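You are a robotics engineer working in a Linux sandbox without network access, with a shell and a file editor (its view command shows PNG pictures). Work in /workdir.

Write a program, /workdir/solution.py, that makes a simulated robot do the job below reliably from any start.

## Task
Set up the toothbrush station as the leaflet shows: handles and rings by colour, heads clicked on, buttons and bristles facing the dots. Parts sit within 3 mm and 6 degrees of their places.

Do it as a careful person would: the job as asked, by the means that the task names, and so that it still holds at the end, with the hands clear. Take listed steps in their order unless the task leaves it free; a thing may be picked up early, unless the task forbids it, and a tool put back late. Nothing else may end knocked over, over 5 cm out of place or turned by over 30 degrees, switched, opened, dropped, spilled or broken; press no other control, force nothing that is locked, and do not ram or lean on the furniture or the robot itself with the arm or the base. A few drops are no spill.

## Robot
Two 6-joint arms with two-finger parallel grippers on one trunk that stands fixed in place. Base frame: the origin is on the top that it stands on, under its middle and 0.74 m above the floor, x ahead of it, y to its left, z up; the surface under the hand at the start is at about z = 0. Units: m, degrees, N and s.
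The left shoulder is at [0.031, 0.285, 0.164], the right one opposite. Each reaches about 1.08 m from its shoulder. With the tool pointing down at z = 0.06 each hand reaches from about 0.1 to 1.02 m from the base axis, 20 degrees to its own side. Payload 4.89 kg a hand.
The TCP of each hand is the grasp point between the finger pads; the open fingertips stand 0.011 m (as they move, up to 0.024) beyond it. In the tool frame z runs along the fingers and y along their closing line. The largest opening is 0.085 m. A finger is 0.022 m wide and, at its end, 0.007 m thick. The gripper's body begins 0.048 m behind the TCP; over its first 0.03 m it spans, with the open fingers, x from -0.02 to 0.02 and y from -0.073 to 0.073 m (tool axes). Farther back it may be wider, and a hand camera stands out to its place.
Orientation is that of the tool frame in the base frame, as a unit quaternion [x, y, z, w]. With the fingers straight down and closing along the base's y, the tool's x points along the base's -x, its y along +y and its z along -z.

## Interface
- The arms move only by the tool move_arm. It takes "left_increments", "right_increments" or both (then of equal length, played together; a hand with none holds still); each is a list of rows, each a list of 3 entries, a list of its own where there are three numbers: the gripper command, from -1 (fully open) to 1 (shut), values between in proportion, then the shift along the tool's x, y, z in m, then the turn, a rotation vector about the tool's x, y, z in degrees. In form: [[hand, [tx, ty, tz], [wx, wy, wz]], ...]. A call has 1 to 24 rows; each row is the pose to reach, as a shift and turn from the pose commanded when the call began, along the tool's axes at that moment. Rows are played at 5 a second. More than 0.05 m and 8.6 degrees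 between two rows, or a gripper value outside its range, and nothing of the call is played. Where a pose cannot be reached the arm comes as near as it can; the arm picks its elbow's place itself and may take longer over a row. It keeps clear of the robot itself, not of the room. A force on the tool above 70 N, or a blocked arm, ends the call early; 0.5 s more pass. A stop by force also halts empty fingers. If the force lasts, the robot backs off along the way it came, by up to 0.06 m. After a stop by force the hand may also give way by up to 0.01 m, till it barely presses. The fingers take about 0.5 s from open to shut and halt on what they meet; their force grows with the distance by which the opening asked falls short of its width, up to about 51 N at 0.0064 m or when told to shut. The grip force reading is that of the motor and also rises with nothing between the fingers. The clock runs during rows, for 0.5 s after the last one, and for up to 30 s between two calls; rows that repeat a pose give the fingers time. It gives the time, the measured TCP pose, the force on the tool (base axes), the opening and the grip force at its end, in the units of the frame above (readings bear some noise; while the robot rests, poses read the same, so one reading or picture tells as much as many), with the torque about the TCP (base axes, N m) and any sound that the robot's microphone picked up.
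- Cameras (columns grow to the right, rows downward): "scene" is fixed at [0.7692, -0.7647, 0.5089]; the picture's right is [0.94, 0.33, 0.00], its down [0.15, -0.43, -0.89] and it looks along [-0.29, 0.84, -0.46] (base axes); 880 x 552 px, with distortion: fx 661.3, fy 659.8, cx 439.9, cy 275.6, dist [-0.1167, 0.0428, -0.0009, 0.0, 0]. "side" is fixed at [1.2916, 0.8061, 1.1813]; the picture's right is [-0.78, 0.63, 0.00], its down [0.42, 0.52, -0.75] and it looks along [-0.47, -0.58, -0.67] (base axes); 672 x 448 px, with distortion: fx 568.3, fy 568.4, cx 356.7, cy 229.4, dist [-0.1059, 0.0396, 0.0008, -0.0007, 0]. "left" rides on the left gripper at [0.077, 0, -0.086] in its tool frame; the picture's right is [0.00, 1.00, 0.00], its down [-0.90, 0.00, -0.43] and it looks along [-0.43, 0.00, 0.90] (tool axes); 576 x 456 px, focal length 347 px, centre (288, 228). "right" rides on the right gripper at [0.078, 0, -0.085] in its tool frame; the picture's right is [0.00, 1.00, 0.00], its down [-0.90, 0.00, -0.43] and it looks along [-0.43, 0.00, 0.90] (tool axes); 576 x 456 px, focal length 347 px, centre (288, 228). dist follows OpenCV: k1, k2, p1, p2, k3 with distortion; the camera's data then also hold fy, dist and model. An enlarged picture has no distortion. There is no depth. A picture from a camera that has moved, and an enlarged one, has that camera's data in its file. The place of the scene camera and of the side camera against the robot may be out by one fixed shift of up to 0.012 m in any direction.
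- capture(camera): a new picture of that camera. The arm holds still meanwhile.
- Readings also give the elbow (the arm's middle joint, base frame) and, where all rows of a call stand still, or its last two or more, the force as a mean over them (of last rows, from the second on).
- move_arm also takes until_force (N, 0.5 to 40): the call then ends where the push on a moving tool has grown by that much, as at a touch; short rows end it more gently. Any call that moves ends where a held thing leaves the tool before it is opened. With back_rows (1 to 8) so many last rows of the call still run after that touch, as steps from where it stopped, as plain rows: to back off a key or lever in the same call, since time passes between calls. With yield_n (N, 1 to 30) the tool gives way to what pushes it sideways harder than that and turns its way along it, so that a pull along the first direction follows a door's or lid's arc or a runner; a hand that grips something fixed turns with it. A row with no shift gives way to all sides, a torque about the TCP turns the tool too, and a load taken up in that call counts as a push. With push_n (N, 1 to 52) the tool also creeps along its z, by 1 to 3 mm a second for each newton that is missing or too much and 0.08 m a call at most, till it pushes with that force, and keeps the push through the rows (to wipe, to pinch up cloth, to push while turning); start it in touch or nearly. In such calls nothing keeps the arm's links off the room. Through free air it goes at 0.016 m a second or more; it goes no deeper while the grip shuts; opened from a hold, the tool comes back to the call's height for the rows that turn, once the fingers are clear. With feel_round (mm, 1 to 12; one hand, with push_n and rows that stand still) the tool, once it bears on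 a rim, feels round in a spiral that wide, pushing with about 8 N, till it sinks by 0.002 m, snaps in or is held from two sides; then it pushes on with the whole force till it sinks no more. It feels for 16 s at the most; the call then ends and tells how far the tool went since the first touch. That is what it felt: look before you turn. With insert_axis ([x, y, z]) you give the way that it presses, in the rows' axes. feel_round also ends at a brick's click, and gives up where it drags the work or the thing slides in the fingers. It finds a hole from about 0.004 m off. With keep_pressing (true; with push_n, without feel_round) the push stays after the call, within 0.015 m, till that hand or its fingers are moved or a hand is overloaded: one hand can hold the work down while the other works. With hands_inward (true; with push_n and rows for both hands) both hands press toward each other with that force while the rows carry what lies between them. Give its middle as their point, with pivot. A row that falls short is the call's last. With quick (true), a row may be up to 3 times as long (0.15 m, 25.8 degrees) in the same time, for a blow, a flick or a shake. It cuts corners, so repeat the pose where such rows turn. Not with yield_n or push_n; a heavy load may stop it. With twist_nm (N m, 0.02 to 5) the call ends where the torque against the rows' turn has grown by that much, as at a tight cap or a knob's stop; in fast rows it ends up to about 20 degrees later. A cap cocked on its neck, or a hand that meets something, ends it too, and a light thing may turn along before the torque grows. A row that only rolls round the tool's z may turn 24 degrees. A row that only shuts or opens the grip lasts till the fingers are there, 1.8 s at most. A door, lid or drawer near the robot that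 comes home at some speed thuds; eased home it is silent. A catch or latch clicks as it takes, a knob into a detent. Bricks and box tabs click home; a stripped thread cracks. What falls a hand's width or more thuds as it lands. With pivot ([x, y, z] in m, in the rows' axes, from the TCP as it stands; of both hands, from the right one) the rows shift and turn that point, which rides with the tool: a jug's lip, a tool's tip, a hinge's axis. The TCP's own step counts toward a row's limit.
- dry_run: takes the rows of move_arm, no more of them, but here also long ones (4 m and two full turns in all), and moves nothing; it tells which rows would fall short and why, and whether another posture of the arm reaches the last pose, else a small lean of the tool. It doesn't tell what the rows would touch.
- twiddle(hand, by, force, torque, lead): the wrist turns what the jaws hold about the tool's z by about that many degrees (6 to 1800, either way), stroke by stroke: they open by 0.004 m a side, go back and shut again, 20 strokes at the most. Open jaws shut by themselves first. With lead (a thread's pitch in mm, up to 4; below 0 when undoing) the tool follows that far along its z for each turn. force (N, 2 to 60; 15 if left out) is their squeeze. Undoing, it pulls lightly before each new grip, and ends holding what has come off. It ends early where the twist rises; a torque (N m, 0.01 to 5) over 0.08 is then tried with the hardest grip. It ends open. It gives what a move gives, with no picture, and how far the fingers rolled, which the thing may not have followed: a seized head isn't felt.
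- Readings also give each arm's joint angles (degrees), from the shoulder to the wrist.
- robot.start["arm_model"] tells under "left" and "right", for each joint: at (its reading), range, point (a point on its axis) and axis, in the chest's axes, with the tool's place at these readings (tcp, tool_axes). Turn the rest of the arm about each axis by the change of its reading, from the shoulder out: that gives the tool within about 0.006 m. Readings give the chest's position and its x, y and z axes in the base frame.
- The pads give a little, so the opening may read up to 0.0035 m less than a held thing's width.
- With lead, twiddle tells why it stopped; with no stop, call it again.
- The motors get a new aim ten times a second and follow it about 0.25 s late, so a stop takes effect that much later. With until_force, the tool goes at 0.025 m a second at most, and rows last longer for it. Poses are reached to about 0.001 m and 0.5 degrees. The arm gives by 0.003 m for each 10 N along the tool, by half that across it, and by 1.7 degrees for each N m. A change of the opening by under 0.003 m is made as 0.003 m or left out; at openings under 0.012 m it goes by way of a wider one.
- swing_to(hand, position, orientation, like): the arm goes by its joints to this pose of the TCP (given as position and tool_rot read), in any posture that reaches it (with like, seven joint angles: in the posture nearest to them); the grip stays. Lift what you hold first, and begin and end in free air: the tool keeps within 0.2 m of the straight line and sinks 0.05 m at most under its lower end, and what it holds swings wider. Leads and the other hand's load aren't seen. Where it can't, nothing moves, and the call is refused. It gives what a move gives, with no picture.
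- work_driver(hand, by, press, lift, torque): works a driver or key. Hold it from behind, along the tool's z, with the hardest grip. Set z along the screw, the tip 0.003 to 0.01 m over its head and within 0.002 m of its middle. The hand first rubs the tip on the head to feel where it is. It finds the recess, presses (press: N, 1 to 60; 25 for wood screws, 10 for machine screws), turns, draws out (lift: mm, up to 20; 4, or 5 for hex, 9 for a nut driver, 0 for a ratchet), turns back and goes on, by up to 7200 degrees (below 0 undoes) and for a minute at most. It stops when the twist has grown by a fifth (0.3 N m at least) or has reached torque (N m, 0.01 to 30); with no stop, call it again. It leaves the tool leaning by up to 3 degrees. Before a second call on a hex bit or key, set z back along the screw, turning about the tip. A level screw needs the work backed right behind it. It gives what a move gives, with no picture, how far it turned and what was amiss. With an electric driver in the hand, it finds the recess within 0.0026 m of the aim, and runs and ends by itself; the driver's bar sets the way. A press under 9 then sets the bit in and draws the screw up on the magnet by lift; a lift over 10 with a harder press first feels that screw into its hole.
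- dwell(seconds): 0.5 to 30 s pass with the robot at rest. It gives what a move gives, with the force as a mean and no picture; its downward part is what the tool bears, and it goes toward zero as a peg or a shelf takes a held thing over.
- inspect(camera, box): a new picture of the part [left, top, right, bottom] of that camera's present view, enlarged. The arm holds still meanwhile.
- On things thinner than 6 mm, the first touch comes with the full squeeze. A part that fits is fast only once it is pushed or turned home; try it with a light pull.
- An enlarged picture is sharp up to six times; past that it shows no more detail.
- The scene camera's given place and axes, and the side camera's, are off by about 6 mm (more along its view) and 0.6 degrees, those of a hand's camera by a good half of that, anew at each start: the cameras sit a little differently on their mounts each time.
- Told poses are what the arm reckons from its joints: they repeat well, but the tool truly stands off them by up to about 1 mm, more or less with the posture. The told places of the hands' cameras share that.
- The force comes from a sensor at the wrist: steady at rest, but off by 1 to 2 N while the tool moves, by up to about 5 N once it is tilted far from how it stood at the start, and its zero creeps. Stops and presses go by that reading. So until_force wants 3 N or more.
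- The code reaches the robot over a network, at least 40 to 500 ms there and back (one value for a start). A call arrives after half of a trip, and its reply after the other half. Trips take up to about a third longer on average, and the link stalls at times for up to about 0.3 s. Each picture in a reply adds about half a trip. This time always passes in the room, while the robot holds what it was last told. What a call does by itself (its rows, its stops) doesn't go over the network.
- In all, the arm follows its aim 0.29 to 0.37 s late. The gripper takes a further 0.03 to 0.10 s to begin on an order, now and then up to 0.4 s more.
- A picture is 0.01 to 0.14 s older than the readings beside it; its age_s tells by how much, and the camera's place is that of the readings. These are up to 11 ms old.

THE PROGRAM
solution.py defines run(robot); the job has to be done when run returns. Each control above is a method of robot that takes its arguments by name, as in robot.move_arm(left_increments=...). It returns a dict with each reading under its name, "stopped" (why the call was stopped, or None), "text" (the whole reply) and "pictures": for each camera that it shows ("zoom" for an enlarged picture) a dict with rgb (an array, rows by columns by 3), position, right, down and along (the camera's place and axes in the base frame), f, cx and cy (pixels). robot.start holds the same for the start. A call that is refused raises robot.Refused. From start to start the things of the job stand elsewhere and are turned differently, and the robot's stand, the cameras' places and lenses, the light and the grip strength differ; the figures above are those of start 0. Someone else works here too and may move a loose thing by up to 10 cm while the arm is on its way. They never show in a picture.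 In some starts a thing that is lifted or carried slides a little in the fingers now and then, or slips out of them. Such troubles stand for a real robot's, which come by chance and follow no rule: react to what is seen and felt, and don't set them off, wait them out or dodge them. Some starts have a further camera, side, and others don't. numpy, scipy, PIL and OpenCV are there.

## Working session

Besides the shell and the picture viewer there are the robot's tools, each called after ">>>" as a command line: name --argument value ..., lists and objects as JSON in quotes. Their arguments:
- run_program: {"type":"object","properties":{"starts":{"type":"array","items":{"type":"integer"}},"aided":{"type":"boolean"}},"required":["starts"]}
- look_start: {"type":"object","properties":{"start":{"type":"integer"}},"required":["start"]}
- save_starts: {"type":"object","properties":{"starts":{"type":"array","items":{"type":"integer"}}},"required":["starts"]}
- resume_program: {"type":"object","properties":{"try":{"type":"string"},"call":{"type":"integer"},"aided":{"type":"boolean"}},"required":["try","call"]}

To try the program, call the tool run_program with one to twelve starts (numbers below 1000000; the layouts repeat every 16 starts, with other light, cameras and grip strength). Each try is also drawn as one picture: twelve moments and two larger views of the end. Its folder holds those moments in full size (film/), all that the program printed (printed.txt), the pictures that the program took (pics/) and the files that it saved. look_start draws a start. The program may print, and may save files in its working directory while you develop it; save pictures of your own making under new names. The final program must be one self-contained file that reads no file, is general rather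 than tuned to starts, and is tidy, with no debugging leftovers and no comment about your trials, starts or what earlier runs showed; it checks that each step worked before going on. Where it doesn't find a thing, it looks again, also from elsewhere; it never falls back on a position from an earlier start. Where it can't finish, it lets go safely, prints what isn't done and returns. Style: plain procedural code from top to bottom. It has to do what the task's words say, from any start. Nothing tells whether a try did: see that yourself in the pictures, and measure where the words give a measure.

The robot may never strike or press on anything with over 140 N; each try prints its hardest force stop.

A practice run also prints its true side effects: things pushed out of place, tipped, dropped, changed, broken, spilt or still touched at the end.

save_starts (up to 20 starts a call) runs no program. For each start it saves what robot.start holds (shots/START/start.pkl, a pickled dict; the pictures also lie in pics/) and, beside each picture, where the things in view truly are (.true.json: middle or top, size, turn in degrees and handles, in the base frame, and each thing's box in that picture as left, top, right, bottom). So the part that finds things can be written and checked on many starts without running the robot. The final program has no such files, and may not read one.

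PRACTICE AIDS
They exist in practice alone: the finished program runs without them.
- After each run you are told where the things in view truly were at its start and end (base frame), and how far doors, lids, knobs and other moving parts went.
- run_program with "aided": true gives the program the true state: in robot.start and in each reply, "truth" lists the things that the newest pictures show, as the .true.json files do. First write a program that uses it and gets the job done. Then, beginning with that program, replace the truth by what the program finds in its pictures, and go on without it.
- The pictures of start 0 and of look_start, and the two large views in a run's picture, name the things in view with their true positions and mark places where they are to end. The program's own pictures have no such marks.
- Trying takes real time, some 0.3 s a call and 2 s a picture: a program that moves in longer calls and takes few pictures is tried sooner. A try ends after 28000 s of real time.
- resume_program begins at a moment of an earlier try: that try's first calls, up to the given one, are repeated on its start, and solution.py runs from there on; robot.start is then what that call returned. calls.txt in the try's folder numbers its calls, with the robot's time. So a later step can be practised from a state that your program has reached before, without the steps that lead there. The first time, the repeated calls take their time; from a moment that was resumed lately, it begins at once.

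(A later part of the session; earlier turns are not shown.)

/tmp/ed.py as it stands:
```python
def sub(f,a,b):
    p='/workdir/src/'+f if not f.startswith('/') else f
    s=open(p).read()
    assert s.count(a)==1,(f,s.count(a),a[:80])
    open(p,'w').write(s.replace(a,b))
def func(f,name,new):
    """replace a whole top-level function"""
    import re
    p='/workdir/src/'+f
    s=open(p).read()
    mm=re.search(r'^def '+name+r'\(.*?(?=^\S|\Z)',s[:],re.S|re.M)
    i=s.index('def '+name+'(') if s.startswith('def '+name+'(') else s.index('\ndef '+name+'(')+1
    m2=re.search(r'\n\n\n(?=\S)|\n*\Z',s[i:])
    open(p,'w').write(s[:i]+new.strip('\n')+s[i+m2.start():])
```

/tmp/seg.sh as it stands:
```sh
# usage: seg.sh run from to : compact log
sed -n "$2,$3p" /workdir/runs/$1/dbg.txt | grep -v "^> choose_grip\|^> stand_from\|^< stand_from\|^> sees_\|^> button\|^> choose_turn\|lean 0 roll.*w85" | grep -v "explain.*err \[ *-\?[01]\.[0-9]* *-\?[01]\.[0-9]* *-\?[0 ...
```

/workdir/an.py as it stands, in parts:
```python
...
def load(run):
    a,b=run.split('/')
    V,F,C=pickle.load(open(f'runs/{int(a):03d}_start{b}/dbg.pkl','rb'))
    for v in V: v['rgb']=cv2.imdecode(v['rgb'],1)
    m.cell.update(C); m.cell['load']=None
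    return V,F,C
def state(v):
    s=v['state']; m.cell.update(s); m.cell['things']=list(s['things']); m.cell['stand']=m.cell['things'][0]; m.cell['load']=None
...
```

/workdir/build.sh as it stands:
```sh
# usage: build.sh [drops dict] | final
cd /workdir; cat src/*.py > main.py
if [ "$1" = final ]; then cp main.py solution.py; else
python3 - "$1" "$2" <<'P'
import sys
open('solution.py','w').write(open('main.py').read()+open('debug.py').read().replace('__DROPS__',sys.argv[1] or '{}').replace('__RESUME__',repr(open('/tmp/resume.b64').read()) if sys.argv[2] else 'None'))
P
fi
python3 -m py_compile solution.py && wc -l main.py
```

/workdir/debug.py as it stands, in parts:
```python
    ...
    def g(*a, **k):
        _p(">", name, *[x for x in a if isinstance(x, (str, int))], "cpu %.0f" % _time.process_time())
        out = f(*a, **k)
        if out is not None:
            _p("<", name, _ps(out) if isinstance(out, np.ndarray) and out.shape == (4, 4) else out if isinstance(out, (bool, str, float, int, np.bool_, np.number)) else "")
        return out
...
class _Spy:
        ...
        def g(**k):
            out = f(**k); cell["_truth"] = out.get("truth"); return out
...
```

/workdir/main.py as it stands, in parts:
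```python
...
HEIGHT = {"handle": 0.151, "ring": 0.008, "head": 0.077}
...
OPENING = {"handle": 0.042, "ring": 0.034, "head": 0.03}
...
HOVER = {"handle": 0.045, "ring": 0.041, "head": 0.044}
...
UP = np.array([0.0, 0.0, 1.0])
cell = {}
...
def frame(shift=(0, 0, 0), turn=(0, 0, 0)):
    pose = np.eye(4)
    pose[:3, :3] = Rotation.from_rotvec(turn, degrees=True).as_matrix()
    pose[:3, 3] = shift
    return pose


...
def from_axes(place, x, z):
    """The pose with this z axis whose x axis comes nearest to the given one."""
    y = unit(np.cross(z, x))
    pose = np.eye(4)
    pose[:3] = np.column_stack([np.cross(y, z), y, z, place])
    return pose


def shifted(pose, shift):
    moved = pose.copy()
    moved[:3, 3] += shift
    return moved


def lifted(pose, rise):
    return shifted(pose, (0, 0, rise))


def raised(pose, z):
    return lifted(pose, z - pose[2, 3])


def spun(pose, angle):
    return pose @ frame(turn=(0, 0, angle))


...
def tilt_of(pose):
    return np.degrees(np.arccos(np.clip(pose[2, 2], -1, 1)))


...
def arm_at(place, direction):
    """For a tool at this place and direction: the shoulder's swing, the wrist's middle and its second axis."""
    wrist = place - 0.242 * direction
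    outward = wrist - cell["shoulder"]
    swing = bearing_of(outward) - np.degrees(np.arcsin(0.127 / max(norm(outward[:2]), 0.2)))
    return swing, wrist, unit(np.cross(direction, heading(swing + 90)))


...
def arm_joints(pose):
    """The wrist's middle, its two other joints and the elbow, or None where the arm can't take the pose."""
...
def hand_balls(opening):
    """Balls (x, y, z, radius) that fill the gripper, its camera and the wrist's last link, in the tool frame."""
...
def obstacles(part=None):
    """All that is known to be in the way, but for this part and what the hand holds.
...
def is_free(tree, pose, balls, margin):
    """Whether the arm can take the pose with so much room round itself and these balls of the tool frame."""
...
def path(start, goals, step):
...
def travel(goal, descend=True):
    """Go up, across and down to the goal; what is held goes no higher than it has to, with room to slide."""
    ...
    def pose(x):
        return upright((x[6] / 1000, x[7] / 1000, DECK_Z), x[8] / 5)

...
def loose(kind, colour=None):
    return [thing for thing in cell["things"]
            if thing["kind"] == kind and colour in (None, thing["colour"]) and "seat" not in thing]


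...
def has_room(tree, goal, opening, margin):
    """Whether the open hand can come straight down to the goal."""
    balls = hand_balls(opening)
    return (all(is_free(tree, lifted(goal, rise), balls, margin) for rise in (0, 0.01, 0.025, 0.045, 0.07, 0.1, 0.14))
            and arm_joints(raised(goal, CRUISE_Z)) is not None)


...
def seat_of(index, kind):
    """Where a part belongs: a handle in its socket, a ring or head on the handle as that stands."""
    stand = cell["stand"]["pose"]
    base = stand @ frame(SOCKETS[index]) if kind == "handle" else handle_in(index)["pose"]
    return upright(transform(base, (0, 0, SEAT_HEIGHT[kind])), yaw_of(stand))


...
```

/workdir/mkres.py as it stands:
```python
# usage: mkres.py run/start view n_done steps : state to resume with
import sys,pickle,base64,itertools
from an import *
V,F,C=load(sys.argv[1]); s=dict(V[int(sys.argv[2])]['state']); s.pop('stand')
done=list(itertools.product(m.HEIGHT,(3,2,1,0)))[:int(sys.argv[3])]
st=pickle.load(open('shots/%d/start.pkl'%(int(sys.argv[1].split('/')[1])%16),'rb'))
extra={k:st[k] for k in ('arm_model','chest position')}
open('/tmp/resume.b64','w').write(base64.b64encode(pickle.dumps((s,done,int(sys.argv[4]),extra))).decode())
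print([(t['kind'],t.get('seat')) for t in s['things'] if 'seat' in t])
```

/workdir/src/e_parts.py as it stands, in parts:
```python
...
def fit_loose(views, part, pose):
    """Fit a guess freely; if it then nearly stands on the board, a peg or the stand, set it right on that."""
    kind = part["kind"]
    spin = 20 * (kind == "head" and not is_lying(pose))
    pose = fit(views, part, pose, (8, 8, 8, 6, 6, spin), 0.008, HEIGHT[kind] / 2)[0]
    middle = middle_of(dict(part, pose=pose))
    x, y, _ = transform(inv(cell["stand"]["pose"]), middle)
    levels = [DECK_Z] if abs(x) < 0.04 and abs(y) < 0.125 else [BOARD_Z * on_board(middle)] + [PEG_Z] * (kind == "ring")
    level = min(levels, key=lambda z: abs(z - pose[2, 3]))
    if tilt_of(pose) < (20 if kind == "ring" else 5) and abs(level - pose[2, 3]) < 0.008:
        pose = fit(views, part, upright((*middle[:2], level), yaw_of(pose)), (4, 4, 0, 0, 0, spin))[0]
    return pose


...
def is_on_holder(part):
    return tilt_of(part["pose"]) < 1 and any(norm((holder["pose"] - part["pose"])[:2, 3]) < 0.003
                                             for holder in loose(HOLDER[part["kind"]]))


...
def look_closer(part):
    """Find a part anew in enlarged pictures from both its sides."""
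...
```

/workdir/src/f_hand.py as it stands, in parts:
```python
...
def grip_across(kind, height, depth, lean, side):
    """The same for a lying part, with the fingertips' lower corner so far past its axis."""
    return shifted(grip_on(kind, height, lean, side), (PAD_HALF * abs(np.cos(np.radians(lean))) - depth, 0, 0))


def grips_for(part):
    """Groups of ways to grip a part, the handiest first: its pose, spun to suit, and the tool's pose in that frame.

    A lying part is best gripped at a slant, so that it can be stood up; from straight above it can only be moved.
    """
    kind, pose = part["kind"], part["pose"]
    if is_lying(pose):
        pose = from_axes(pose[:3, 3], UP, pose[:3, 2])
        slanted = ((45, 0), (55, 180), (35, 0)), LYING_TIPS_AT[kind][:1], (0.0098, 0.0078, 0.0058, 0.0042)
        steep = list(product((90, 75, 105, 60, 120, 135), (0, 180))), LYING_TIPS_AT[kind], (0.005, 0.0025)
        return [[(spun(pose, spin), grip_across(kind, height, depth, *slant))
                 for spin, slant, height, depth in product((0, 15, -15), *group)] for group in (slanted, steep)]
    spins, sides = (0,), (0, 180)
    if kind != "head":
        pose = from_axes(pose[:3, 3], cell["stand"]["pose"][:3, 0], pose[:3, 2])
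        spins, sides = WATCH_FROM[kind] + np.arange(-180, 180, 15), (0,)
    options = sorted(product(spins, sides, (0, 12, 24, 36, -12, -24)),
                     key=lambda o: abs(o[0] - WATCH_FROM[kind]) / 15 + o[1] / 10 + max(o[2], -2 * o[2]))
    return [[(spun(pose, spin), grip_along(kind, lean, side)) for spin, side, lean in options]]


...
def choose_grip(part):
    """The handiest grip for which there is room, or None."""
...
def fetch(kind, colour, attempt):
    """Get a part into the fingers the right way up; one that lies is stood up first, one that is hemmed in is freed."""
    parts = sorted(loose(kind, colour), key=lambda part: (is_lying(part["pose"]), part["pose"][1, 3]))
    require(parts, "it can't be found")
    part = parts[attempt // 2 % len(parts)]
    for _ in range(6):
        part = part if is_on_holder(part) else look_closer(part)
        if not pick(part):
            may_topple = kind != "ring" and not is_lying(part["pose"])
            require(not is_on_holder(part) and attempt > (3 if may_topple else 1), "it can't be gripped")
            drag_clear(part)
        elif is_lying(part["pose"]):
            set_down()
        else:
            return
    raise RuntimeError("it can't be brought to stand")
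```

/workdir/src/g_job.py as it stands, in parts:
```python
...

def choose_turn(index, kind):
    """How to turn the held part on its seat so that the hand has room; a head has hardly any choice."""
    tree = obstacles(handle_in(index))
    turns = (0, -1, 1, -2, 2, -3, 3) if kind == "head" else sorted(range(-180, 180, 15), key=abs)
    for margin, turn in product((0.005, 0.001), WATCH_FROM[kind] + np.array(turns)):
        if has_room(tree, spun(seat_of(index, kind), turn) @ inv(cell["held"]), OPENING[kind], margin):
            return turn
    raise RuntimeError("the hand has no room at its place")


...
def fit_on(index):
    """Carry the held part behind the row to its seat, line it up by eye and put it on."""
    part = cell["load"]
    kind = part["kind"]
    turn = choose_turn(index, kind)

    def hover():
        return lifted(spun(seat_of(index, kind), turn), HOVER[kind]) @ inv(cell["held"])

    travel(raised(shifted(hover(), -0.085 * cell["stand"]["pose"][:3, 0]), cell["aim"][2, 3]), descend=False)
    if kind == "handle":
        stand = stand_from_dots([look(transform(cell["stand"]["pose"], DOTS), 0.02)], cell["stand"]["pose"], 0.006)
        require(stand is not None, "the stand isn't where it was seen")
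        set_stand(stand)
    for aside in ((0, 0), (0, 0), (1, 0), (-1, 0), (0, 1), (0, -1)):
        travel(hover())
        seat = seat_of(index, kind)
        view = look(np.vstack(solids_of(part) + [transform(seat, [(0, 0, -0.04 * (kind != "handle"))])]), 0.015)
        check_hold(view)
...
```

View /workdir/m1.png

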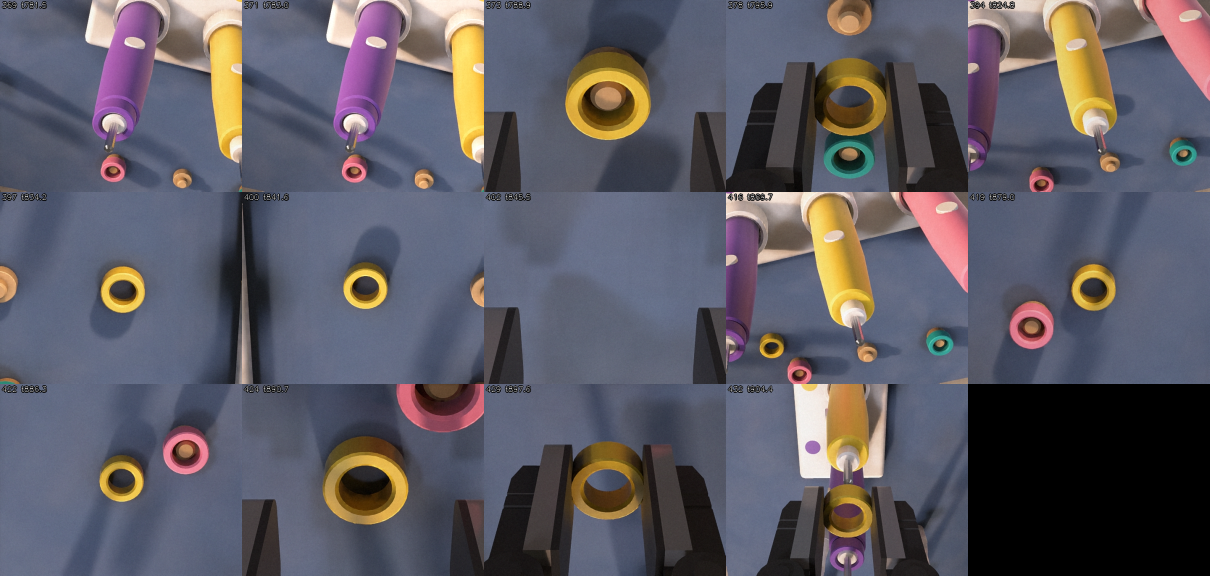

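```bash
cd /workdir; python3 - <<'P'
import sys; sys.path.insert(0,'/tmp')
from ed import *
sub('e_parts.py','''    if tilt_of(pose) < (20 if kind == "ring" else 5) and abs(level - pose[2, 3]) < 0.008:
''','''    most_tilt, most_gap = (20, 0.008) if kind == "ring" else (5, 0.016)
    if tilt_of(pose) < most_tilt and abs(level - pose[2, 3]) < most_gap:
''')
sub('f_hand.py','''        part = part if is_on_holder(part) else look_closer(part)
''','''        if attempt > 1 or not is_on_holder(part):
            part = look_closer(part)
''')
P
bash build.sh '{"handle":0.12,"ring":0.2,"head":0.25}'
```

```text
1495 main.py
```

>>> run_program --starts '[34,37,41,47,50,59,68,76]' --aided true

```text
start 34: the program ran to its end; ended at 905 s after 483 calls; force stops 0; side effects: none; picture: runs/025_start34/film.png
truly, at the start (base frame, m): charging stand middle [0.525, -0.128, 0.025], turned 90.0 degrees; toothbrush handle middle [0.53, -0.418, 0.084], turned 115.0 degrees; marker ring middle [0.38, -0.157, 0.018], turned 90.0 degrees; toothbrush handle middle [0.42, -0.418, 0.084], turned 50.0 degrees; marker ring middle [0.38, -0.045, 0.018], turned 90.0 degrees; toothbrush handle middle [0.53, -0.343, 0.084], turned 90.0 degrees; marker ring middle [0.38, -0.213, 0.018], turned 90.0 degrees; toothbrush handle middle [0.42, -0.343, 0.084], turned 145.0 degrees; marker ring middle [0.38, -0.101, 0.018], turned 90.0 degrees; brush head middle [0.547, 0.072, 0.047], turned 90.0 degrees; brush head middle [0.547, 0.147, 0.047], turned 90.0 degrees; brush head middle [0.447, 0.072, 0.047], turned 90.0 degrees; brush head middle [0.447, 0.147, 0.047], turned 90.0 degrees; blue work board middle [0.495, -0.128, 0.01], turned 90.0 degrees; leaflet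 middle [0.201, -0.061, 0.133], turned 91.0 degrees; blue pyjama top middle [0.291, -0.592, 0.036], its own corners (two of the hem, then the upper outer ends) [[0.296, -0.671, 0.005], [0.286, -0.599, 0.005], [0.389, -0.543, 0.005], [0.214, -0.647, 0.005]], the middle of its top edge [0.312, -0.508, 0.009], 20% lying open
truly, at the end (base frame, m): charging stand middle [0.525, -0.128, 0.025], turned 90.0 degrees; toothbrush handle middle [0.52, -0.217, 0.1], turned 90.0 degrees; marker ring middle [0.521, -0.217, 0.153], turned 90.0 degrees; toothbrush handle middle [0.52, -0.158, 0.1], turned 91.0 degrees; marker ring middle [0.52, -0.159, 0.153], turned 90.0 degrees; toothbrush handle middle [0.52, -0.098, 0.1], turned 91.0 degrees; marker ring middle [0.52, -0.098, 0.153], turned 90.0 degrees; toothbrush handle middle [0.52, -0.037, 0.1], turned 90.0 degrees; marker ring middle [0.521, -0.037, 0.153], turned 90.0 degrees; brush head middle [0.522, -0.098, 0.196], turned 91.0 degrees; brush head middle [0.522, -0.158, 0.196], turned 90.0 degrees; brush head middle [0.522, -0.037, 0.196], turned 91.0 degrees; brush head middle [0.522, -0.217, 0.196], turned 91.0 degrees; blue work board middle [0.495, -0.128, 0.01], turned 90.0 degrees; peg middle [0.425, 0.4, 0.008], turned 80.0 degrees; peg tray middle [0.31, 0.41, 0.015], turned 90.0 degrees
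The station is set up.

start 37: the program ran to its end; ended at 1281 s after 571 calls; force stops 0; side effects: none; picture: runs/025_start37/film.png
truly, at the start (base frame, m): charging stand middle [0.542, -0.086, 0.025], turned 91.0 degrees; toothbrush handle middle [0.55, -0.375, 0.084], turned 116.0 degrees; marker ring middle [0.397, -0.116, 0.018], turned 91.0 degrees; toothbrush handle middle [0.44, -0.377, 0.084], turned 51.0 degrees; marker ring middle [0.396, -0.004, 0.018], turned 91.0 degrees; toothbrush handle middle [0.549, -0.3, 0.084], turned 91.0 degrees; marker ring middle [0.398, -0.172, 0.018], turned 91.0 degrees; toothbrush handle middle [0.439, -0.302, 0.084], turned 146.0 degrees; marker ring middle [0.396, -0.06, 0.018], turned 91.0 degrees; brush head middle [0.561, 0.115, 0.047], turned 91.0 degrees; brush head middle [0.561, 0.19, 0.047], turned 91.0 degrees; brush head middle [0.461, 0.114, 0.047], turned 91.0 degrees; brush head middle [0.461, 0.189, 0.047], turned 91.0 degrees; blue work board middle [0.512, -0.086, 0.01], turned 91.0 degrees; blue pyjama top middle [0.291, -0.592, 0.036], its own corners (two of the hem, then the upper outer ends) [[0.296, -0.671, 0.005], [0.286, -0.599, 0.005], [0.389, -0.543, 0.005], [0.214, -0.647, 0.005]], the middle of its top edge [0.312, -0.508, 0.009], 20% lying open; washing tub middle [0.3, -0.595, 0.042], turned 0.0 degrees
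truly, at the end (base frame, m): charging stand middle [0.542, -0.086, 0.025], turned 91.0 degrees; toothbrush handle middle [0.537, -0.176, 0.1], turned 92.0 degrees; marker ring middle [0.537, -0.176, 0.153], turned 91.0 degrees; toothbrush handle middle [0.536, -0.116, 0.1], turned 92.0 degrees; marker ring middle [0.536, -0.116, 0.153], turned 91.0 degrees; toothbrush handle middle [0.536, -0.056, 0.1], turned 91.0 degrees; marker ring middle [0.536, -0.055, 0.153], turned 89.0 degrees; toothbrush handle middle [0.535, 0.004, 0.1], turned 92.0 degrees; marker ring middle [0.535, 0.004, 0.153], turned 91.0 degrees; brush head middle [0.538, -0.056, 0.196], turned 90.0 degrees; brush head middle [0.539, -0.176, 0.196], turned 90.0 degrees; brush head middle [0.537, 0.004, 0.196], turned 90.0 degrees; brush head middle [0.538, -0.116, 0.196], turned 90.0 degrees; blue work board middle [0.512, -0.086, 0.01], turned 91.0 degrees; peg middle [0.425, 0.4, 0.008], turned 80.0 degrees; peg tray middle [0.31, 0.41, 0.015], turned 90.0 degrees
injected drop handle purple at x -0.092
The handle of the purple brush: it slipped out of the fingers.
injected drop handle purple at x -0.085
The handle of the purple brush: it slipped out of the fingers.
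The handle of the pink brush: it slipped out of the fingers.
injected drop ring yellow at x -0.14
The ring of the yellow brush: it slipped out of the fingers.
injected drop head white at x 0.025
The head of the yellow brush: it slipped out of the fingers.
The station is set up.

start 41: the program ran to its end; ended at 1178 s after 526 calls; force stops 0; side effects: none; picture: runs/025_start41/film.png
truly, at the start (base frame, m): charging stand middle [0.522, -0.12, 0.025], turned 91.0 degrees; toothbrush handle middle [0.531, -0.41, 0.084], turned 116.0 degrees; marker ring middle [0.377, -0.151, 0.018], turned 91.0 degrees; toothbrush handle middle [0.421, -0.412, 0.084], turned 51.0 degrees; marker ring middle [0.375, -0.039, 0.018], turned 91.0 degrees; toothbrush handle middle [0.53, -0.335, 0.084], turned 91.0 degrees; marker ring middle [0.378, -0.207, 0.018], turned 91.0 degrees; toothbrush handle middle [0.42, -0.337, 0.084], turned 146.0 degrees; marker ring middle [0.376, -0.095, 0.018], turned 91.0 degrees; brush head middle [0.541, 0.08, 0.047], turned 91.0 degrees; brush head middle [0.54, 0.155, 0.047], turned 91.0 degrees; brush head middle [0.441, 0.079, 0.047], turned 91.0 degrees; brush head middle [0.44, 0.154, 0.047], turned 91.0 degrees; blue work board middle [0.492, -0.121, 0.01], turned 91.0 degrees; peg middle [0.425, 0.4, 0.008], turned 80.0 degrees; blue pyjama top middle [0.291, -0.592, 0.036], its own corners (two of the hem, then the upper outer ends) [[0.296, -0.671, 0.005], [0.286, -0.599, 0.005], [0.389, -0.543, 0.005], [0.214, -0.647, 0.005]], the middle of its top edge [0.312, -0.508, 0.009], 20% lying open
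truly, at the end (base frame, m): charging stand middle [0.522, -0.12, 0.025], turned 91.0 degrees; toothbrush handle middle [0.517, -0.21, 0.1], turned 90.0 degrees; marker ring middle [0.517, -0.209, 0.153], turned 91.0 degrees; toothbrush handle middle [0.518, -0.149, 0.1], turned 91.0 degrees; marker ring middle [0.518, -0.149, 0.153], turned 91.0 degrees; toothbrush handle middle [0.517, -0.091, 0.1], turned 91.0 degrees; marker ring middle [0.516, -0.091, 0.153], turned 91.0 degrees; toothbrush handle middle [0.516, -0.03, 0.1], turned 89.0 degrees; marker ring middle [0.516, -0.03, 0.153], turned 91.0 degrees; brush head middle [0.52, -0.149, 0.196], turned 91.0 degrees; brush head middle [0.52, -0.209, 0.196], turned 92.0 degrees; brush head middle [0.518, -0.03, 0.197], turned 91.0 degrees; brush head middle [0.519, -0.091, 0.196], turned 90.0 degrees; blue work board middle [0.492, -0.121, 0.01], turned 91.0 degrees; peg middle [0.425, 0.4, 0.008], turned 80.0 degrees; peg tray middle [0.31, 0.41, 0.015], turned 90.0 degrees
injected drop handle purple at x -0.084
The handle of the purple brush: it slipped out of the fingers.
The head of the yellow brush: it slipped out of the fingers.
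injected drop head white at x 0.016
The head of the yellow brush: it slipped out of the fingers.
injected drop head white at x -0.085
The head of the teal brush: it slipped out of the fingers.
The station is set up.

start 47: the program ran to its end; ended at 1174 s after 606 calls; force stops 0; side effects: none; picture: runs/025_start47/film.png
truly, at the start (base frame, m): charging stand middle [0.542, -0.106, 0.025], turned 91.0 degrees; toothbrush handle middle [0.55, -0.396, 0.084], turned 116.0 degrees; marker ring middle [0.397, -0.137, 0.018], turned 91.0 degrees; toothbrush handle middle [0.44, -0.397, 0.084], turned 51.0 degrees; marker ring middle [0.396, -0.025, 0.018], turned 91.0 degrees; toothbrush handle middle [0.549, -0.321, 0.084], turned 91.0 degrees; marker ring middle [0.398, -0.193, 0.018], turned 91.0 degrees; toothbrush handle middle [0.439, -0.322, 0.084], turned 146.0 degrees; marker ring middle [0.397, -0.081, 0.018], turned 91.0 degrees; brush head middle [0.562, 0.094, 0.047], turned 91.0 degrees; brush head middle [0.561, 0.169, 0.047], turned 91.0 degrees; brush head middle [0.462, 0.093, 0.047], turned 91.0 degrees; brush head middle [0.461, 0.168, 0.047], turned 91.0 degrees; blue work board middle [0.512, -0.106, 0.01], turned 91.0 degrees; blue pyjama top middle [0.291, -0.592, 0.036], its own corners (two of the hem, then the upper outer ends) [[0.296, -0.671, 0.005], [0.286, -0.599, 0.005], [0.389, -0.543, 0.005], [0.214, -0.647, 0.005]], the middle of its top edge [0.312, -0.508, 0.009], 20% lying open; washing tub middle [0.3, -0.595, 0.042], turned 0.0 degrees
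truly, at the end (base frame, m): charging stand middle [0.542, -0.106, 0.025], turned 91.0 degrees; toothbrush handle middle [0.538, -0.197, 0.1], turned 90.0 degrees; marker ring middle [0.538, -0.197, 0.153], turned 90.0 degrees; toothbrush handle middle [0.538, -0.136, 0.1], turned 92.0 degrees; marker ring middle [0.538, -0.136, 0.153], turned 110.0 degrees; toothbrush handle middle [0.538, -0.077, 0.1], turned 91.0 degrees; marker ring middle [0.538, -0.077, 0.153], turned 107.0 degrees; toothbrush handle middle [0.537, -0.016, 0.1], turned 91.0 degrees; marker ring middle [0.537, -0.016, 0.153], turned 90.0 degrees; brush head middle [0.54, -0.197, 0.196], turned 90.0 degrees; brush head middle [0.54, -0.136, 0.196], turned 92.0 degrees; brush head middle [0.539, -0.016, 0.196], turned 90.0 degrees; brush head middle [0.54, -0.077, 0.196], turned 90.0 degrees; blue work board middle [0.512, -0.106, 0.01], turned 91.0 degrees; peg middle [0.425, 0.4, 0.008], turned 80.0 degrees; peg tray middle [0.31, 0.41, 0.015], turned 90.0 degrees
injected drop ring yellow at x -0.084
The ring of the yellow brush: it slipped out of the fingers.
injected drop ring pink at x -0.084
The ring of the pink brush: it slipped out of the fingers.
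injected drop head white at x -0.085
The head of the yellow brush: it slipped out of the fingers.
injected drop head white at x -0.085
The head of the pink brush: it slipped out of the fingers.
The station is set up.

start 50: the program ran to its end; ended at 2397 s after 1179 calls; force stops 0; side effects: none; picture: runs/025_start50/film.png
truly, at the start (base frame, m): charging stand middle [0.525, -0.128, 0.025], turned 90.0 degrees; toothbrush handle middle [0.53, -0.418, 0.084], turned 115.0 degrees; marker ring middle [0.38, -0.157, 0.018], turned 90.0 degrees; toothbrush handle middle [0.42, -0.418, 0.084], turned 50.0 degrees; marker ring middle [0.38, -0.045, 0.018], turned 90.0 degrees; toothbrush handle middle [0.53, -0.343, 0.084], turned 90.0 degrees; marker ring middle [0.38, -0.213, 0.018], turned 90.0 degrees; toothbrush handle middle [0.42, -0.343, 0.084], turned 145.0 degrees; marker ring middle [0.38, -0.101, 0.018], turned 90.0 degrees; brush head middle [0.547, 0.072, 0.047], turned 90.0 degrees; brush head middle [0.547, 0.147, 0.047], turned 90.0 degrees; brush head middle [0.447, 0.072, 0.047], turned 90.0 degrees; brush head middle [0.447, 0.147, 0.047], turned 90.0 degrees; blue work board middle [0.495, -0.128, 0.01], turned 90.0 degrees; peg middle [0.425, 0.4, 0.008], turned 80.0 degrees; leaflet middle [0.201, -0.061, 0.133], turned 91.0 degrees
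truly, at the end (base frame, m): charging stand middle [0.525, -0.128, 0.025], turned 90.0 degrees; toothbrush handle middle [0.519, -0.218, 0.1], turned 91.0 degrees; marker ring middle [0.38, -0.157, 0.018], turned 90.0 degrees; toothbrush handle middle [0.519, -0.158, 0.1], turned 89.0 degrees; marker ring middle [0.38, -0.045, 0.018], turned 90.0 degrees; toothbrush handle middle [0.519, -0.098, 0.1], turned 91.0 degrees; marker ring middle [0.424, 0.013, 0.017], turned 180.0 degrees; toothbrush handle middle [0.519, -0.039, 0.1], turned 90.0 degrees; marker ring middle [0.519, -0.038, 0.153], turned 90.0 degrees; brush head middle [0.547, 0.072, 0.047], turned 90.0 degrees; brush head middle [0.547, 0.147, 0.047], turned 90.0 degrees; brush head middle [0.447, 0.072, 0.047], turned 90.0 degrees; brush head middle [0.447, 0.147, 0.047], turned 90.0 degrees; blue work board middle [0.495, -0.128, 0.01], turned 90.0 degrees; leaflet middle [0.201, -0.061, 0.133], turned 91.0 degrees; peg middle [0.425, 0.4, 0.008], turned 80.0 degrees
The handle of the teal brush: there is no free way for the arm.
injected drop ring yellow at x -0.043
The ring of the yellow brush: it slipped out of the fingers.
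The ring of the yellow brush: it can't be brought to stand.
The ring of the yellow brush: it can't be brought to stand.
The ring of the yellow brush: it can't be brought to stand.
The ring of the yellow brush: it can't be brought to stand.
The ring of the yellow brush: it can't be brought to stand.
The ring of the yellow brush: it can't be brought to stand.
PRACTICE CAP

start 59: the program ran to its end; ended at 1405 s after 763 calls; force stops 0; side effects: none; picture: runs/025_start59/film.png
truly, at the start (base frame, m): charging stand middle [0.533, -0.111, 0.025], turned 90.0 degrees; toothbrush handle middle [0.54, -0.401, 0.084], turned 115.0 degrees; marker ring middle [0.388, -0.141, 0.018], turned 90.0 degrees; toothbrush handle middle [0.43, -0.402, 0.084], turned 50.0 degrees; marker ring middle [0.388, -0.029, 0.018], turned 90.0 degrees; toothbrush handle middle [0.539, -0.326, 0.084], turned 90.0 degrees; marker ring middle [0.389, -0.197, 0.018], turned 90.0 degrees; toothbrush handle middle [0.429, -0.327, 0.084], turned 145.0 degrees; marker ring middle [0.388, -0.085, 0.018], turned 90.0 degrees; brush head middle [0.554, 0.089, 0.047], turned 90.0 degrees; brush head middle [0.554, 0.164, 0.047], turned 90.0 degrees; brush head middle [0.454, 0.089, 0.047], turned 90.0 degrees; brush head middle [0.454, 0.164, 0.047], turned 90.0 degrees; blue work board middle [0.503, -0.111, 0.01], turned 90.0 degrees; blue pyjama top middle [0.291, -0.592, 0.036], its own corners (two of the hem, then the upper outer ends) [[0.296, -0.671, 0.005], [0.286, -0.599, 0.005], [0.389, -0.543, 0.005], [0.214, -0.647, 0.005]], the middle of its top edge [0.312, -0.508, 0.009], 20% lying open; washing tub middle [0.3, -0.595, 0.042], turned 0.0 degrees
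truly, at the end (base frame, m): charging stand middle [0.533, -0.111, 0.025], turned 90.0 degrees; toothbrush handle middle [0.529, -0.201, 0.1], turned 92.0 degrees; marker ring middle [0.528, -0.201, 0.153], turned -161.0 degrees; toothbrush handle middle [0.529, -0.141, 0.1], turned 92.0 degrees; marker ring middle [0.529, -0.141, 0.153], turned 90.0 degrees; toothbrush handle middle [0.529, -0.081, 0.1], turned 90.0 degrees; marker ring middle [0.529, -0.081, 0.153], turned 113.0 degrees; toothbrush handle middle [0.529, -0.021, 0.1], turned 91.0 degrees; marker ring middle [0.529, -0.02, 0.153], turned 90.0 degrees; brush head middle [0.531, -0.081, 0.197], turned 91.0 degrees; brush head middle [0.531, -0.201, 0.196], turned 92.0 degrees; brush head middle [0.531, -0.021, 0.196], turned 91.0 degrees; brush head middle [0.531, -0.141, 0.196], turned 91.0 degrees; blue work board middle [0.503, -0.111, 0.01], turned 90.0 degrees; peg middle [0.425, 0.4, 0.008], turned 80.0 degrees; peg tray middle [0.31, 0.41, 0.015], turned 90.0 degrees
injected drop handle purple at x -0.057
The handle of the purple brush: it slipped out of the fingers.
injected drop handle pink at x -0.043
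The handle of the pink brush: it slipped out of the fingers.
The handle of the pink brush: it can't be gripped.
The handle of the teal brush: it slipped out of the fingers.
injected drop ring teal at x -0.14
The ring of the teal brush: it slipped out of the fingers.
injected drop ring teal at x -0.086
The ring of the teal brush: it slipped out of the fingers.
injected drop head white at x 0.026
The head of the teal brush: it slipped out of the fingers.
injected drop head white at x -0.085
The head of the teal brush: it slipped out of the fingers.
The head of the teal brush: it slipped out of the fingers.
The station is set up.

start 68: the program ran to its end; ended at 1003 s after 563 calls; force stops 0; side effects: none; picture: runs/025_start68/film.png
truly, at the start (base frame, m): charging stand middle [0.529, -0.049, 0.025], turned 91.0 degrees; toothbrush handle middle [0.538, -0.339, 0.084], turned 116.0 degrees; marker ring middle [0.384, -0.08, 0.018], turned 91.0 degrees; toothbrush handle middle [0.428, -0.34, 0.084], turned 51.0 degrees; marker ring middle [0.383, 0.032, 0.018], turned 91.0 degrees; toothbrush handle middle [0.537, -0.264, 0.084], turned 91.0 degrees; marker ring middle [0.385, -0.136, 0.018], turned 91.0 degrees; toothbrush handle middle [0.427, -0.265, 0.084], turned 146.0 degrees; marker ring middle [0.383, -0.024, 0.018], turned 91.0 degrees; brush head middle [0.548, 0.151, 0.047], turned 91.0 degrees; brush head middle [0.547, 0.226, 0.047], turned 91.0 degrees; brush head middle [0.448, 0.15, 0.047], turned 91.0 degrees; brush head middle [0.447, 0.225, 0.047], turned 91.0 degrees; blue work board middle [0.499, -0.049, 0.01], turned 91.0 degrees; leaflet middle [0.203, -0.13, 0.133], turned 88.0 degrees; peg middle [0.425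, 0.4, 0.008], turned 80.0 degrees
truly, at the end (base frame, m): charging stand middle [0.529, -0.049, 0.025], turned 91.0 degrees; toothbrush handle middle [0.525, -0.139, 0.1], turned 93.0 degrees; marker ring middle [0.525, -0.138, 0.153], turned 91.0 degrees; toothbrush handle middle [0.524, -0.079, 0.1], turned 90.0 degrees; marker ring middle [0.524, -0.079, 0.153], turned 91.0 degrees; toothbrush handle middle [0.524, -0.019, 0.1], turned 91.0 degrees; marker ring middle [0.525, -0.019, 0.153], turned 124.0 degrees; toothbrush handle middle [0.523, 0.041, 0.1], turned 91.0 degrees; marker ring middle [0.523, 0.041, 0.153], turned 91.0 degrees; brush head middle [0.526, -0.019, 0.196], turned 90.0 degrees; brush head middle [0.527, -0.139, 0.196], turned 90.0 degrees; brush head middle [0.525, 0.041, 0.196], turned 91.0 degrees; brush head middle [0.526, -0.079, 0.196], turned 90.0 degrees; blue work board middle [0.499, -0.049, 0.01], turned 91.0 degrees; peg middle [0.425, 0.4, 0.008], turned 80.0 degrees; peg tray middle [0.31, 0.41, 0.015], turned 90.0 degrees
injected drop handle pink at x -0.106
The handle of the pink brush: it slipped out of the fingers.
injected drop ring purple at x -0.139
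The ring of the purple brush: it slipped out of the fingers.
injected drop ring yellow at x -0.139
The ring of the yellow brush: it slipped out of the fingers.
injected drop head white at x -0.075
The head of the purple brush: it slipped out of the fingers.
injected drop head white at x 0.009
The head of the yellow brush: it slipped out of the fingers.
The station is set up.

start 76: the program ran to its end; ended at 1286 s after 636 calls; force stops 0; side effects: none; picture: runs/025_start76/film.png
truly, at the start (base frame, m): charging stand middle [0.528, -0.102, 0.025], turned 89.0 degrees; toothbrush handle middle [0.527, -0.392, 0.084], turned 114.0 degrees; marker ring middle [0.383, -0.128, 0.018], turned 89.0 degrees; toothbrush handle middle [0.417, -0.39, 0.084], turned 49.0 degrees; marker ring middle [0.385, -0.016, 0.018], turned 89.0 degrees; toothbrush handle middle [0.529, -0.317, 0.084], turned 89.0 degrees; marker ring middle [0.382, -0.184, 0.018], turned 89.0 degrees; toothbrush handle middle [0.419, -0.315, 0.084], turned 144.0 degrees; marker ring middle [0.384, -0.072, 0.018], turned 89.0 degrees; brush head middle [0.554, 0.097, 0.047], turned 89.0 degrees; brush head middle [0.556, 0.172, 0.047], turned 89.0 degrees; brush head middle [0.455, 0.099, 0.047], turned 89.0 degrees; brush head middle [0.456, 0.174, 0.047], turned 89.0 degrees; blue work board middle [0.498, -0.102, 0.01], turned 89.0 degrees; leaflet middle [0.21, -0.108, 0.133], turned 90.0 degrees; blue pyjama top middle [0.291, -0.592, 0.036], its own corners (two of the hem, then the upper outer ends) [[0.296, -0.671, 0.005], [0.286, -0.599, 0.005], [0.389, -0.543, 0.005], [0.214, -0.647, 0.005]], the middle of its top edge [0.312, -0.508, 0.009], 20% lying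 open
truly, at the end (base frame, m): charging stand middle [0.529, -0.102, 0.025], turned 89.0 degrees; toothbrush handle middle [0.522, -0.191, 0.1], turned 88.0 degrees; marker ring middle [0.522, -0.192, 0.153], turned 67.0 degrees; toothbrush handle middle [0.523, -0.131, 0.1], turned 90.0 degrees; marker ring middle [0.523, -0.132, 0.153], turned 89.0 degrees; toothbrush handle middle [0.525, -0.072, 0.1], turned 89.0 degrees; marker ring middle [0.525, -0.072, 0.153], turned 105.0 degrees; toothbrush handle middle [0.526, -0.011, 0.1], turned 90.0 degrees; marker ring middle [0.525, -0.011, 0.153], turned 89.0 degrees; brush head middle [0.528, -0.011, 0.196], turned 89.0 degrees; brush head middle [0.527, -0.072, 0.196], turned 89.0 degrees; brush head middle [0.525, -0.131, 0.196], turned 90.0 degrees; brush head middle [0.524, -0.191, 0.196], turned 89.0 degrees; blue work board middle [0.498, -0.102, 0.01], turned 89.0 degrees; peg middle [0.425, 0.4, 0.008], turned 80.0 degrees; peg tray middle [0.31, 0.41, 0.015], turned 90.0 degrees
injected drop handle pink at x -0.138
The handle of the pink brush: it slipped out of the fingers.
injected drop handle pink at x -0.087
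The handle of the pink brush: it slipped out of the fingers.
injected drop ring yellow at x -0.084
The ring of the yellow brush: it slipped out of the fingers.
injected drop ring teal at x -0.131
The ring of the teal brush: it slipped out of the fingers.
injected drop head white at x -0.084
The head of the yellow brush: it slipped out of the fingers.
injected drop head white at x -0.084
The head of the yellow brush: it slipped out of the fingers.
The station is set up.
```

```bash
cd /workdir; F=runs/025_start50/dbg.txt; n=$(grep -n "no free way" $F | head -1 | cut -d: -f1); bash /tmp/seg.sh 025_start50 $((n-14)) $((n+6)) 170; echo ...; n=$(grep -n "INJECTED" $F | head -1 | cut -d: -f1); sed -n "$n,$((n+130))p" $F | grep "lean \[\|< choose_grip\|best#\|close_at [TF]\|set_down\|drag\|force': 4" | sed 's/stopped in row [0-9]* (right hand): //; s/the force on the tool changed by as much.*/TOUCH/' | cut -c1-185 | head -26
```

```text
  t409 [ 525.8 -410.3  118.2] lean 24 roll 51 sw -6 F[0.1, 0.0, 0.3] w42.5 {'until_force': 6} 
  t410 [ 525.9 -410.3  118.4] lean 24 roll 51 sw -6 F[0.1, 0.1, 0.4] w42.5  
  t411 [ 524.4 -410.3  118.2] lean 24 roll 51 sw -6 F[0.6, 0.5, 0.0] w42.5  
  t412 [ 525.9 -410.3  118.3] lean 24 roll 51 sw -6 F[0.2, 0.2, -0.4] w42.5  
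  t413 [ 524.5 -410.   118.3] lean 24 roll 51 sw -6 F[0.3, -0.1, -0.4] w42.5  
  t414 [ 524.5 -410.   118.6] lean 24 roll 52 sw -6 F[0.3, 0.0, 0.6] w24.4  
< close_at True
  t416 [ 524.2 -410.1  157.7] lean 24 roll 52 sw -6 F[0.5, 0.1, -1.3] w24.4  
  best#94 check_hold v[38] handle teal q=0.95 [530.2 -418.2 47.2] yaw 120.2 tilt 1.2 d=[ 0.4 -1.  -0.5] r=[-0.6 -1.  -0. ] | err [ 1.1 -1.8 -0.4] dyaw 95.2 tilt 1 [0.95, 
  fit#100 check_hold v[38] handle teal q=0.69 [529.6 -418.5 47.6] yaw 120.2 tilt 0.0 d=[ 0.5 -0.3  0. ] r=[ 0. -0. -0.] | err [ 0.6 -0.5  0.1] dyaw 95.2 tilt 1
< pick True
> fit_on 0 cpu 10
< choose_turn -90
!! LET GO there is no free way for the arm
> let_go cpu 20
> set_down cpu 20
  t430 [ 424.  -261.5  161.8] lean 25 roll 42 sw 15 F[0.2, -0.4, -0.7] w24.4  
  t432 [ 424.1 -261.5  129.6] lean 25 roll 42 sw 15 F[0.6, 0.1, -0.6] w24.4 {'until_force': 5} 
  t433 [ 423.5 -262.3  129.6] lean 25 roll 42 sw 15 F[0.7, 0.3, -0.8] w24.4  
  t434 [ 423.5 -262.2  129.6] lean 25 roll 42 sw 15 F[0.7, 0.3, -0.6] w24.4  
...
  lean [446.9 -124.2 16.3] yaw -44.2 tilt 88.0 | err [-0.  -0.  -0.6] dyaw 91.8 tilt 90
< choose_grip [21.4 0.0 8.3] yaw 180.0 tilt 105.0
  best#196 pick v[68] ring yellow q=1.00 [447.2 -123.4 16.2] yaw 43.8 tilt 88.0 d=[ 0.   0.4 -0.8] r=[ 0.6 -0.  -0. ] | err [ 0.3  0.8 -0.6] dyaw 179.8 tilt 90 [1.0]
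< close_at True
  best#197 check_hold v[69] ring yellow q=0.92 [447.0 -123.5 56.7] yaw 32.1 tilt 89.7 d=[ 0.1 -0.2  0.4] r=[-0.2 -1.7 -0. ] | err [ 0.2  0.7 -0.3] dyaw 167.1 tilt 90 [0.92]
> set_down cpu 31
  t662 [430.3 -64.6  38.3] lean 15 roll 80 sw 36 F[0.0, -0.5, 1.4] w17.6 {'until_force': 4} 
  lean [430.2 -64.5 16.5] yaw 44.1 tilt 89.4 | err [ 0.  -0.3 -0.5] dyaw -90.9 tilt 90
< choose_grip [19.4 -0.0 2.0] yaw -50.9 tilt 90.0
  best#225 pick v[72] ring yellow q=1.00 [430.3 -64.9 16.5] yaw 134.7 tilt 89.4 d=[0.  0.2 0.3] r=[ 0.7 -0.  -0. ] | err [ 0.1 -0.7 -0.5] dyaw -0.3 tilt 90 [1.0]
< close_at True
  best#226 check_hold v[73] ring yellow q=1.00 [429.9 -64.9 56.3] yaw -35.5 tilt 90.5 d=[-0.   0.1 -0.1] r=[-0.1 -1.1 -0. ] | err [ 0.7  0.2 -0.7] dyaw -170.5 tilt 90 [1.0]
> set_down cpu 32
  t698 [433.9 -65.8  36.1] lean 0 roll 118 sw 28 F[0.6, 0.4, 1.0] w17.6 {'until_force': 4} 
  lean [433.7 -71.4 16.4] yaw 0.1 tilt 88.8 | err [-0.3 -0.4 -0.5] dyaw -89.9 tilt 90
< choose_grip [19.4 -0.0 2.0] yaw -50.9 tilt 90.0
  best#254 pick v[76] ring yellow q=0.99 [434.0 -71.0 16.4] yaw -89.9 tilt 88.8 d=[0.  0.3 0.3] r=[-0.1  0.   0. ] | err [ 0.  -0.  -0.5] dyaw -179.9 tilt 90 [0.99]
< close_at True
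  best#255 check_hold v[77] ring yellow q=0.97 [434.2 -70.8 56.8] yaw 70.2 tilt 90.8 d=[-0.1  0.1  0.2] r=[ 0.2 -1.8  0. ] | err [ 0.2  1.2 -0.3] dyaw -20.8 tilt 90 [0.97]
> set_down cpu 34
  t746 [433.5 -65.6  35.3] lean 0 roll 118 sw 28 F[0.6, 0.4, 0.2] w17.6 {'until_force': 4} ['TOUCH
  lean [433.3 -71.5 16.3] yaw 1.0 tilt 87.7 | err [ 0.2 -0.5 -0.6] dyaw 91.0 tilt 90
< choose_grip [19.4 -0.0 2.0] yaw -50.9 tilt 90.0
  best#283 pick v[80] ring yellow q=0.73 [433.1 -71.3 16.3] yaw -88.9 tilt 87.7 d=[ 0.  -0.1  0.2] r=[-0.5 -0.   0. ] | err [ 0.1 -0.3 -0.5] dyaw 1.1 tilt 90 [0.73]
```

```bash
cd /workdir; python3 - <<'P'
import sys; sys.path.insert(0,'/tmp')
from ed import *
sub('f_hand.py','''        pose = from_axes(pose[:3, 3], UP, pose[:3, 2])
''','''        pose = from_axes(pose[:3, 3], UP, pose[:3, 2])
        ends = [pose, pose @ frame((0, 0, HEIGHT[kind]), (180, 0, 0))] if kind == "ring" else [pose]
''')
sub('f_hand.py','''        return [[(spun(pose, spin), grip_across(kind, height, depth, *slant))
                 for spin, slant, height, depth in product((0, 15, -15), *group)] for group in (slanted, steep)]
''','''        return [[(spun(end, spin), grip_across(kind, height, depth, *slant))
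                 for spin, end, slant, height, depth in product((0, 15, -15), ends, *group)]
                for group in (slanted, steep)]
''')
P
bash build.sh '{}'
cat > /tmp/t7.py <<'P'
import sys; sys.path.insert(0,'/workdir')
from an import *
inv=np.linalg.inv
V,F,C=load('25/50'); c=m.cell
# the ring on its edge
for j in (68,72,76,80):
    state(V[j]); ring=m.loose('ring','yellow')[0]; g=m.choose_grip(ring); print(j,'lean to axis %.0f'%(180-m.tilt_of(g)))
# no free way
v=V[38]; state(v); part=m.loose('handle','teal')[0]; c['load']=part; c['held']=inv(v['tool'])@F[94][7]; c['aim']=v['tool']; c['opening']=0; c['reply']={'right_width':0.0244}
print('least',c['least_swing'],'swing now',m.arm_at(v['tool'][:3,3],v['tool'][:3,2])[0])
hover=m.lifted(m.spun(m.seat_of(0,'handle'),-90),m.HOVER['handle'])@inv(c['held'])
goal=m.raised(m.shifted(hover,-0.085*c['stand']['pose'][:3,0]),c['aim'][2,3])
for nm,T in (('hover',hover),('behind',goal)): print(nm,'swing %.1f'%m.arm_at(T[:3,3],T[:3,2])[0],m.arm_joints(T) is not None,[m.is_free(m.obstacles(),m.lifted(T,r),m.hand_balls(0.025),0.012) for r in (0,0.05,0.1,0.2)])
P
python3 /tmp/t7.py; grep -h "< choose_grip" runs/0{14,15,16,17,25}_*/dbg.txt | awk '{print $NF}' | sort | uniq -c | tr '\n' ';'
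```

```text
1497 main.py
68 lean to axis 75
72 lean to axis 55
76 lean to axis 45
80 lean to axis 55
least -6 swing now -4.567308443460847
hover swing -4.8 True [True, True, True, True]
behind swing -6.0 False [False, False, False, False]
      4 105.0;      2 125.0;     43 135.0;      1 145.0;     18 156.0;     54 168.0;    355 180.0;      2 60.0;      1 75.0;     39 90.0;
```

```bash
cd /workdir; python3 - <<'P'
import sys; sys.path.insert(0,'/tmp')
from ed import *
sub('g_job.py','''def choose_turn(index, kind):''','''def behind_row(tool):
    """The pose from which the tool comes in over the stand, at its present height."""
    return raised(shifted(tool, -0.085 * cell["stand"]["pose"][:3, 0]), cell["aim"][2, 3])


def choose_turn(index, kind):''')
sub('g_job.py','''        if has_room(tree, spun(seat_of(index, kind), turn) @ inv(cell["held"]), OPENING[kind], margin):
''','''        goal = spun(seat_of(index, kind), turn) @ inv(cell["held"])
        if has_room(tree, goal, OPENING[kind], margin) and arm_joints(behind_row(goal)) is not None:
''')
sub('g_job.py','''    travel(raised(shifted(hover(), -0.085 * cell["stand"]["pose"][:3, 0]), cell["aim"][2, 3]), descend=False)
''','''    travel(behind_row(hover()), descend=False)
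''')
P
bash build.sh '{}'
cat >> /tmp/t7.py <<'P'
turn=m.choose_turn(0,'handle'); print('turn',turn)
def fm(*g,**k): c['aim']=g[-1]; return True
m.move=fm
hover=m.lifted(m.spun(m.seat_of(0,'handle'),turn),m.HOVER['handle'])@inv(c['held'])
m.travel(m.behind_row(hover),descend=False); m.travel(hover); print('ok')
P
python3 /tmp/t7.py | tail -2
(python3 plan2.py ring 120 5 | tail -1) & (python3 plan2.py head 80 5 | grep "FAIL" | tail -5; ) ; wait;  python3 plan2.py handle 60 5 | grep "FAIL\|Counter" | tail -5
F=runs/025_start50/dbg.txt; grep -A12 "INJECTED" $F | grep "^  t" | head -3 | cut -c1-60; grep -A40 INJECTED $F | grep -m1 "explain" | cut -c1-40; awk '$2>603 && $2<618' runs/025_start50/calls.txt | tr '\n' ';'
```

```text
1503 main.py
turn -105
ok
Counter({'ok0': 102, 'ok1': 12, 'ok2': 5, 'ok3': 1})
Counter({'ok1': 40, 'ok2': 20})
  t601 [518.3 -97.5 236.3] lean 0 roll -69 sw 21 F[-0.3, 0.5
  t602 [518.1 -97.5 236.4] lean 0 roll -69 sw 21 F[-0.4, 0.6
  t604 [518.1 -97.9 280.5] lean 0 roll -69 sw 21 F[0.6, 0.1,
  explain v60 ring teal n=318 score=0.74
308 603.5 s move_arm;309 605.1 s move_arm;310 608.7 s move_arm;311 608.8 s capture;312 610.8 s move_arm;313 610.9 s capture;314 612.8 s move_arm;315 613.0 s capture;316 614.8 s move_arm;317 615.0 s capture;318 617.1 s move_arm;319 617.2 s capture;
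```

```bash
cd /workdir; python3 mkres.py 25/50 61 5 1; bash build.sh '{}' 1
```

```text
[('handle', 1), ('handle', 2), ('ringed', 3), ('handle', 0)]
1503 main.py
```

>>> resume_program --try "025_start50" --call 309 --aided true

```text
start 50: the program ran to its end; ended at 760 s after 85 calls; force stops 0; side effects: none; picture: runs/026_start50/film.png
truly, at the start (base frame, m): charging stand middle [0.525, -0.128, 0.025], turned 90.0 degrees; toothbrush handle middle [0.53, -0.418, 0.084], turned 115.0 degrees; marker ring middle [0.38, -0.157, 0.018], turned 90.0 degrees; toothbrush handle middle [0.42, -0.418, 0.084], turned 50.0 degrees; marker ring middle [0.38, -0.045, 0.018], turned 90.0 degrees; toothbrush handle middle [0.53, -0.343, 0.084], turned 90.0 degrees; marker ring middle [0.38, -0.213, 0.018], turned 90.0 degrees; toothbrush handle middle [0.42, -0.343, 0.084], turned 145.0 degrees; marker ring middle [0.38, -0.101, 0.018], turned 90.0 degrees; brush head middle [0.547, 0.072, 0.047], turned 90.0 degrees; brush head middle [0.547, 0.147, 0.047], turned 90.0 degrees; brush head middle [0.447, 0.072, 0.047], turned 90.0 degrees; brush head middle [0.447, 0.147, 0.047], turned 90.0 degrees; blue work board middle [0.495, -0.128, 0.01], turned 90.0 degrees; peg middle [0.425, 0.4, 0.008], turned 80.0 degrees; leaflet middle [0.201, -0.061, 0.133], turned 91.0 degrees
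truly, at the end (base frame, m): charging stand middle [0.525, -0.128, 0.025], turned 90.0 degrees; toothbrush handle middle [0.519, -0.218, 0.1], turned 91.0 degrees; marker ring middle [0.38, -0.157, 0.018], turned 90.0 degrees; toothbrush handle middle [0.519, -0.158, 0.1], turned 89.0 degrees; marker ring middle [0.38, -0.045, 0.018], turned 90.0 degrees; toothbrush handle middle [0.519, -0.098, 0.1], turned 91.0 degrees; marker ring middle [0.52, -0.098, 0.153], turned -67.0 degrees; toothbrush handle middle [0.519, -0.039, 0.1], turned 90.0 degrees; marker ring middle [0.519, -0.038, 0.153], turned 90.0 degrees; brush head middle [0.547, 0.072, 0.047], turned 90.0 degrees; brush head middle [0.547, 0.147, 0.047], turned 90.0 degrees; brush head middle [0.447, 0.072, 0.047], turned 90.0 degrees; brush head middle [0.447, 0.147, 0.047], turned 90.0 degrees; blue work board middle [0.495, -0.128, 0.01], turned 90.0 degrees; peg middle [0.425, 0.4, 0.008], turned 80.0 degrees; leaflet middle [0.201, -0.061, 0.133], turned 91.0 degrees
PRACTICE CAP
```

```bash
cd /workdir; bash build.sh final; cp solution.py /tmp/final_b.py; bash build.sh '{"handle":0.15,"ring":0.3,"head":0.25}'
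```

```text
1503 main.py
1503 main.py
```

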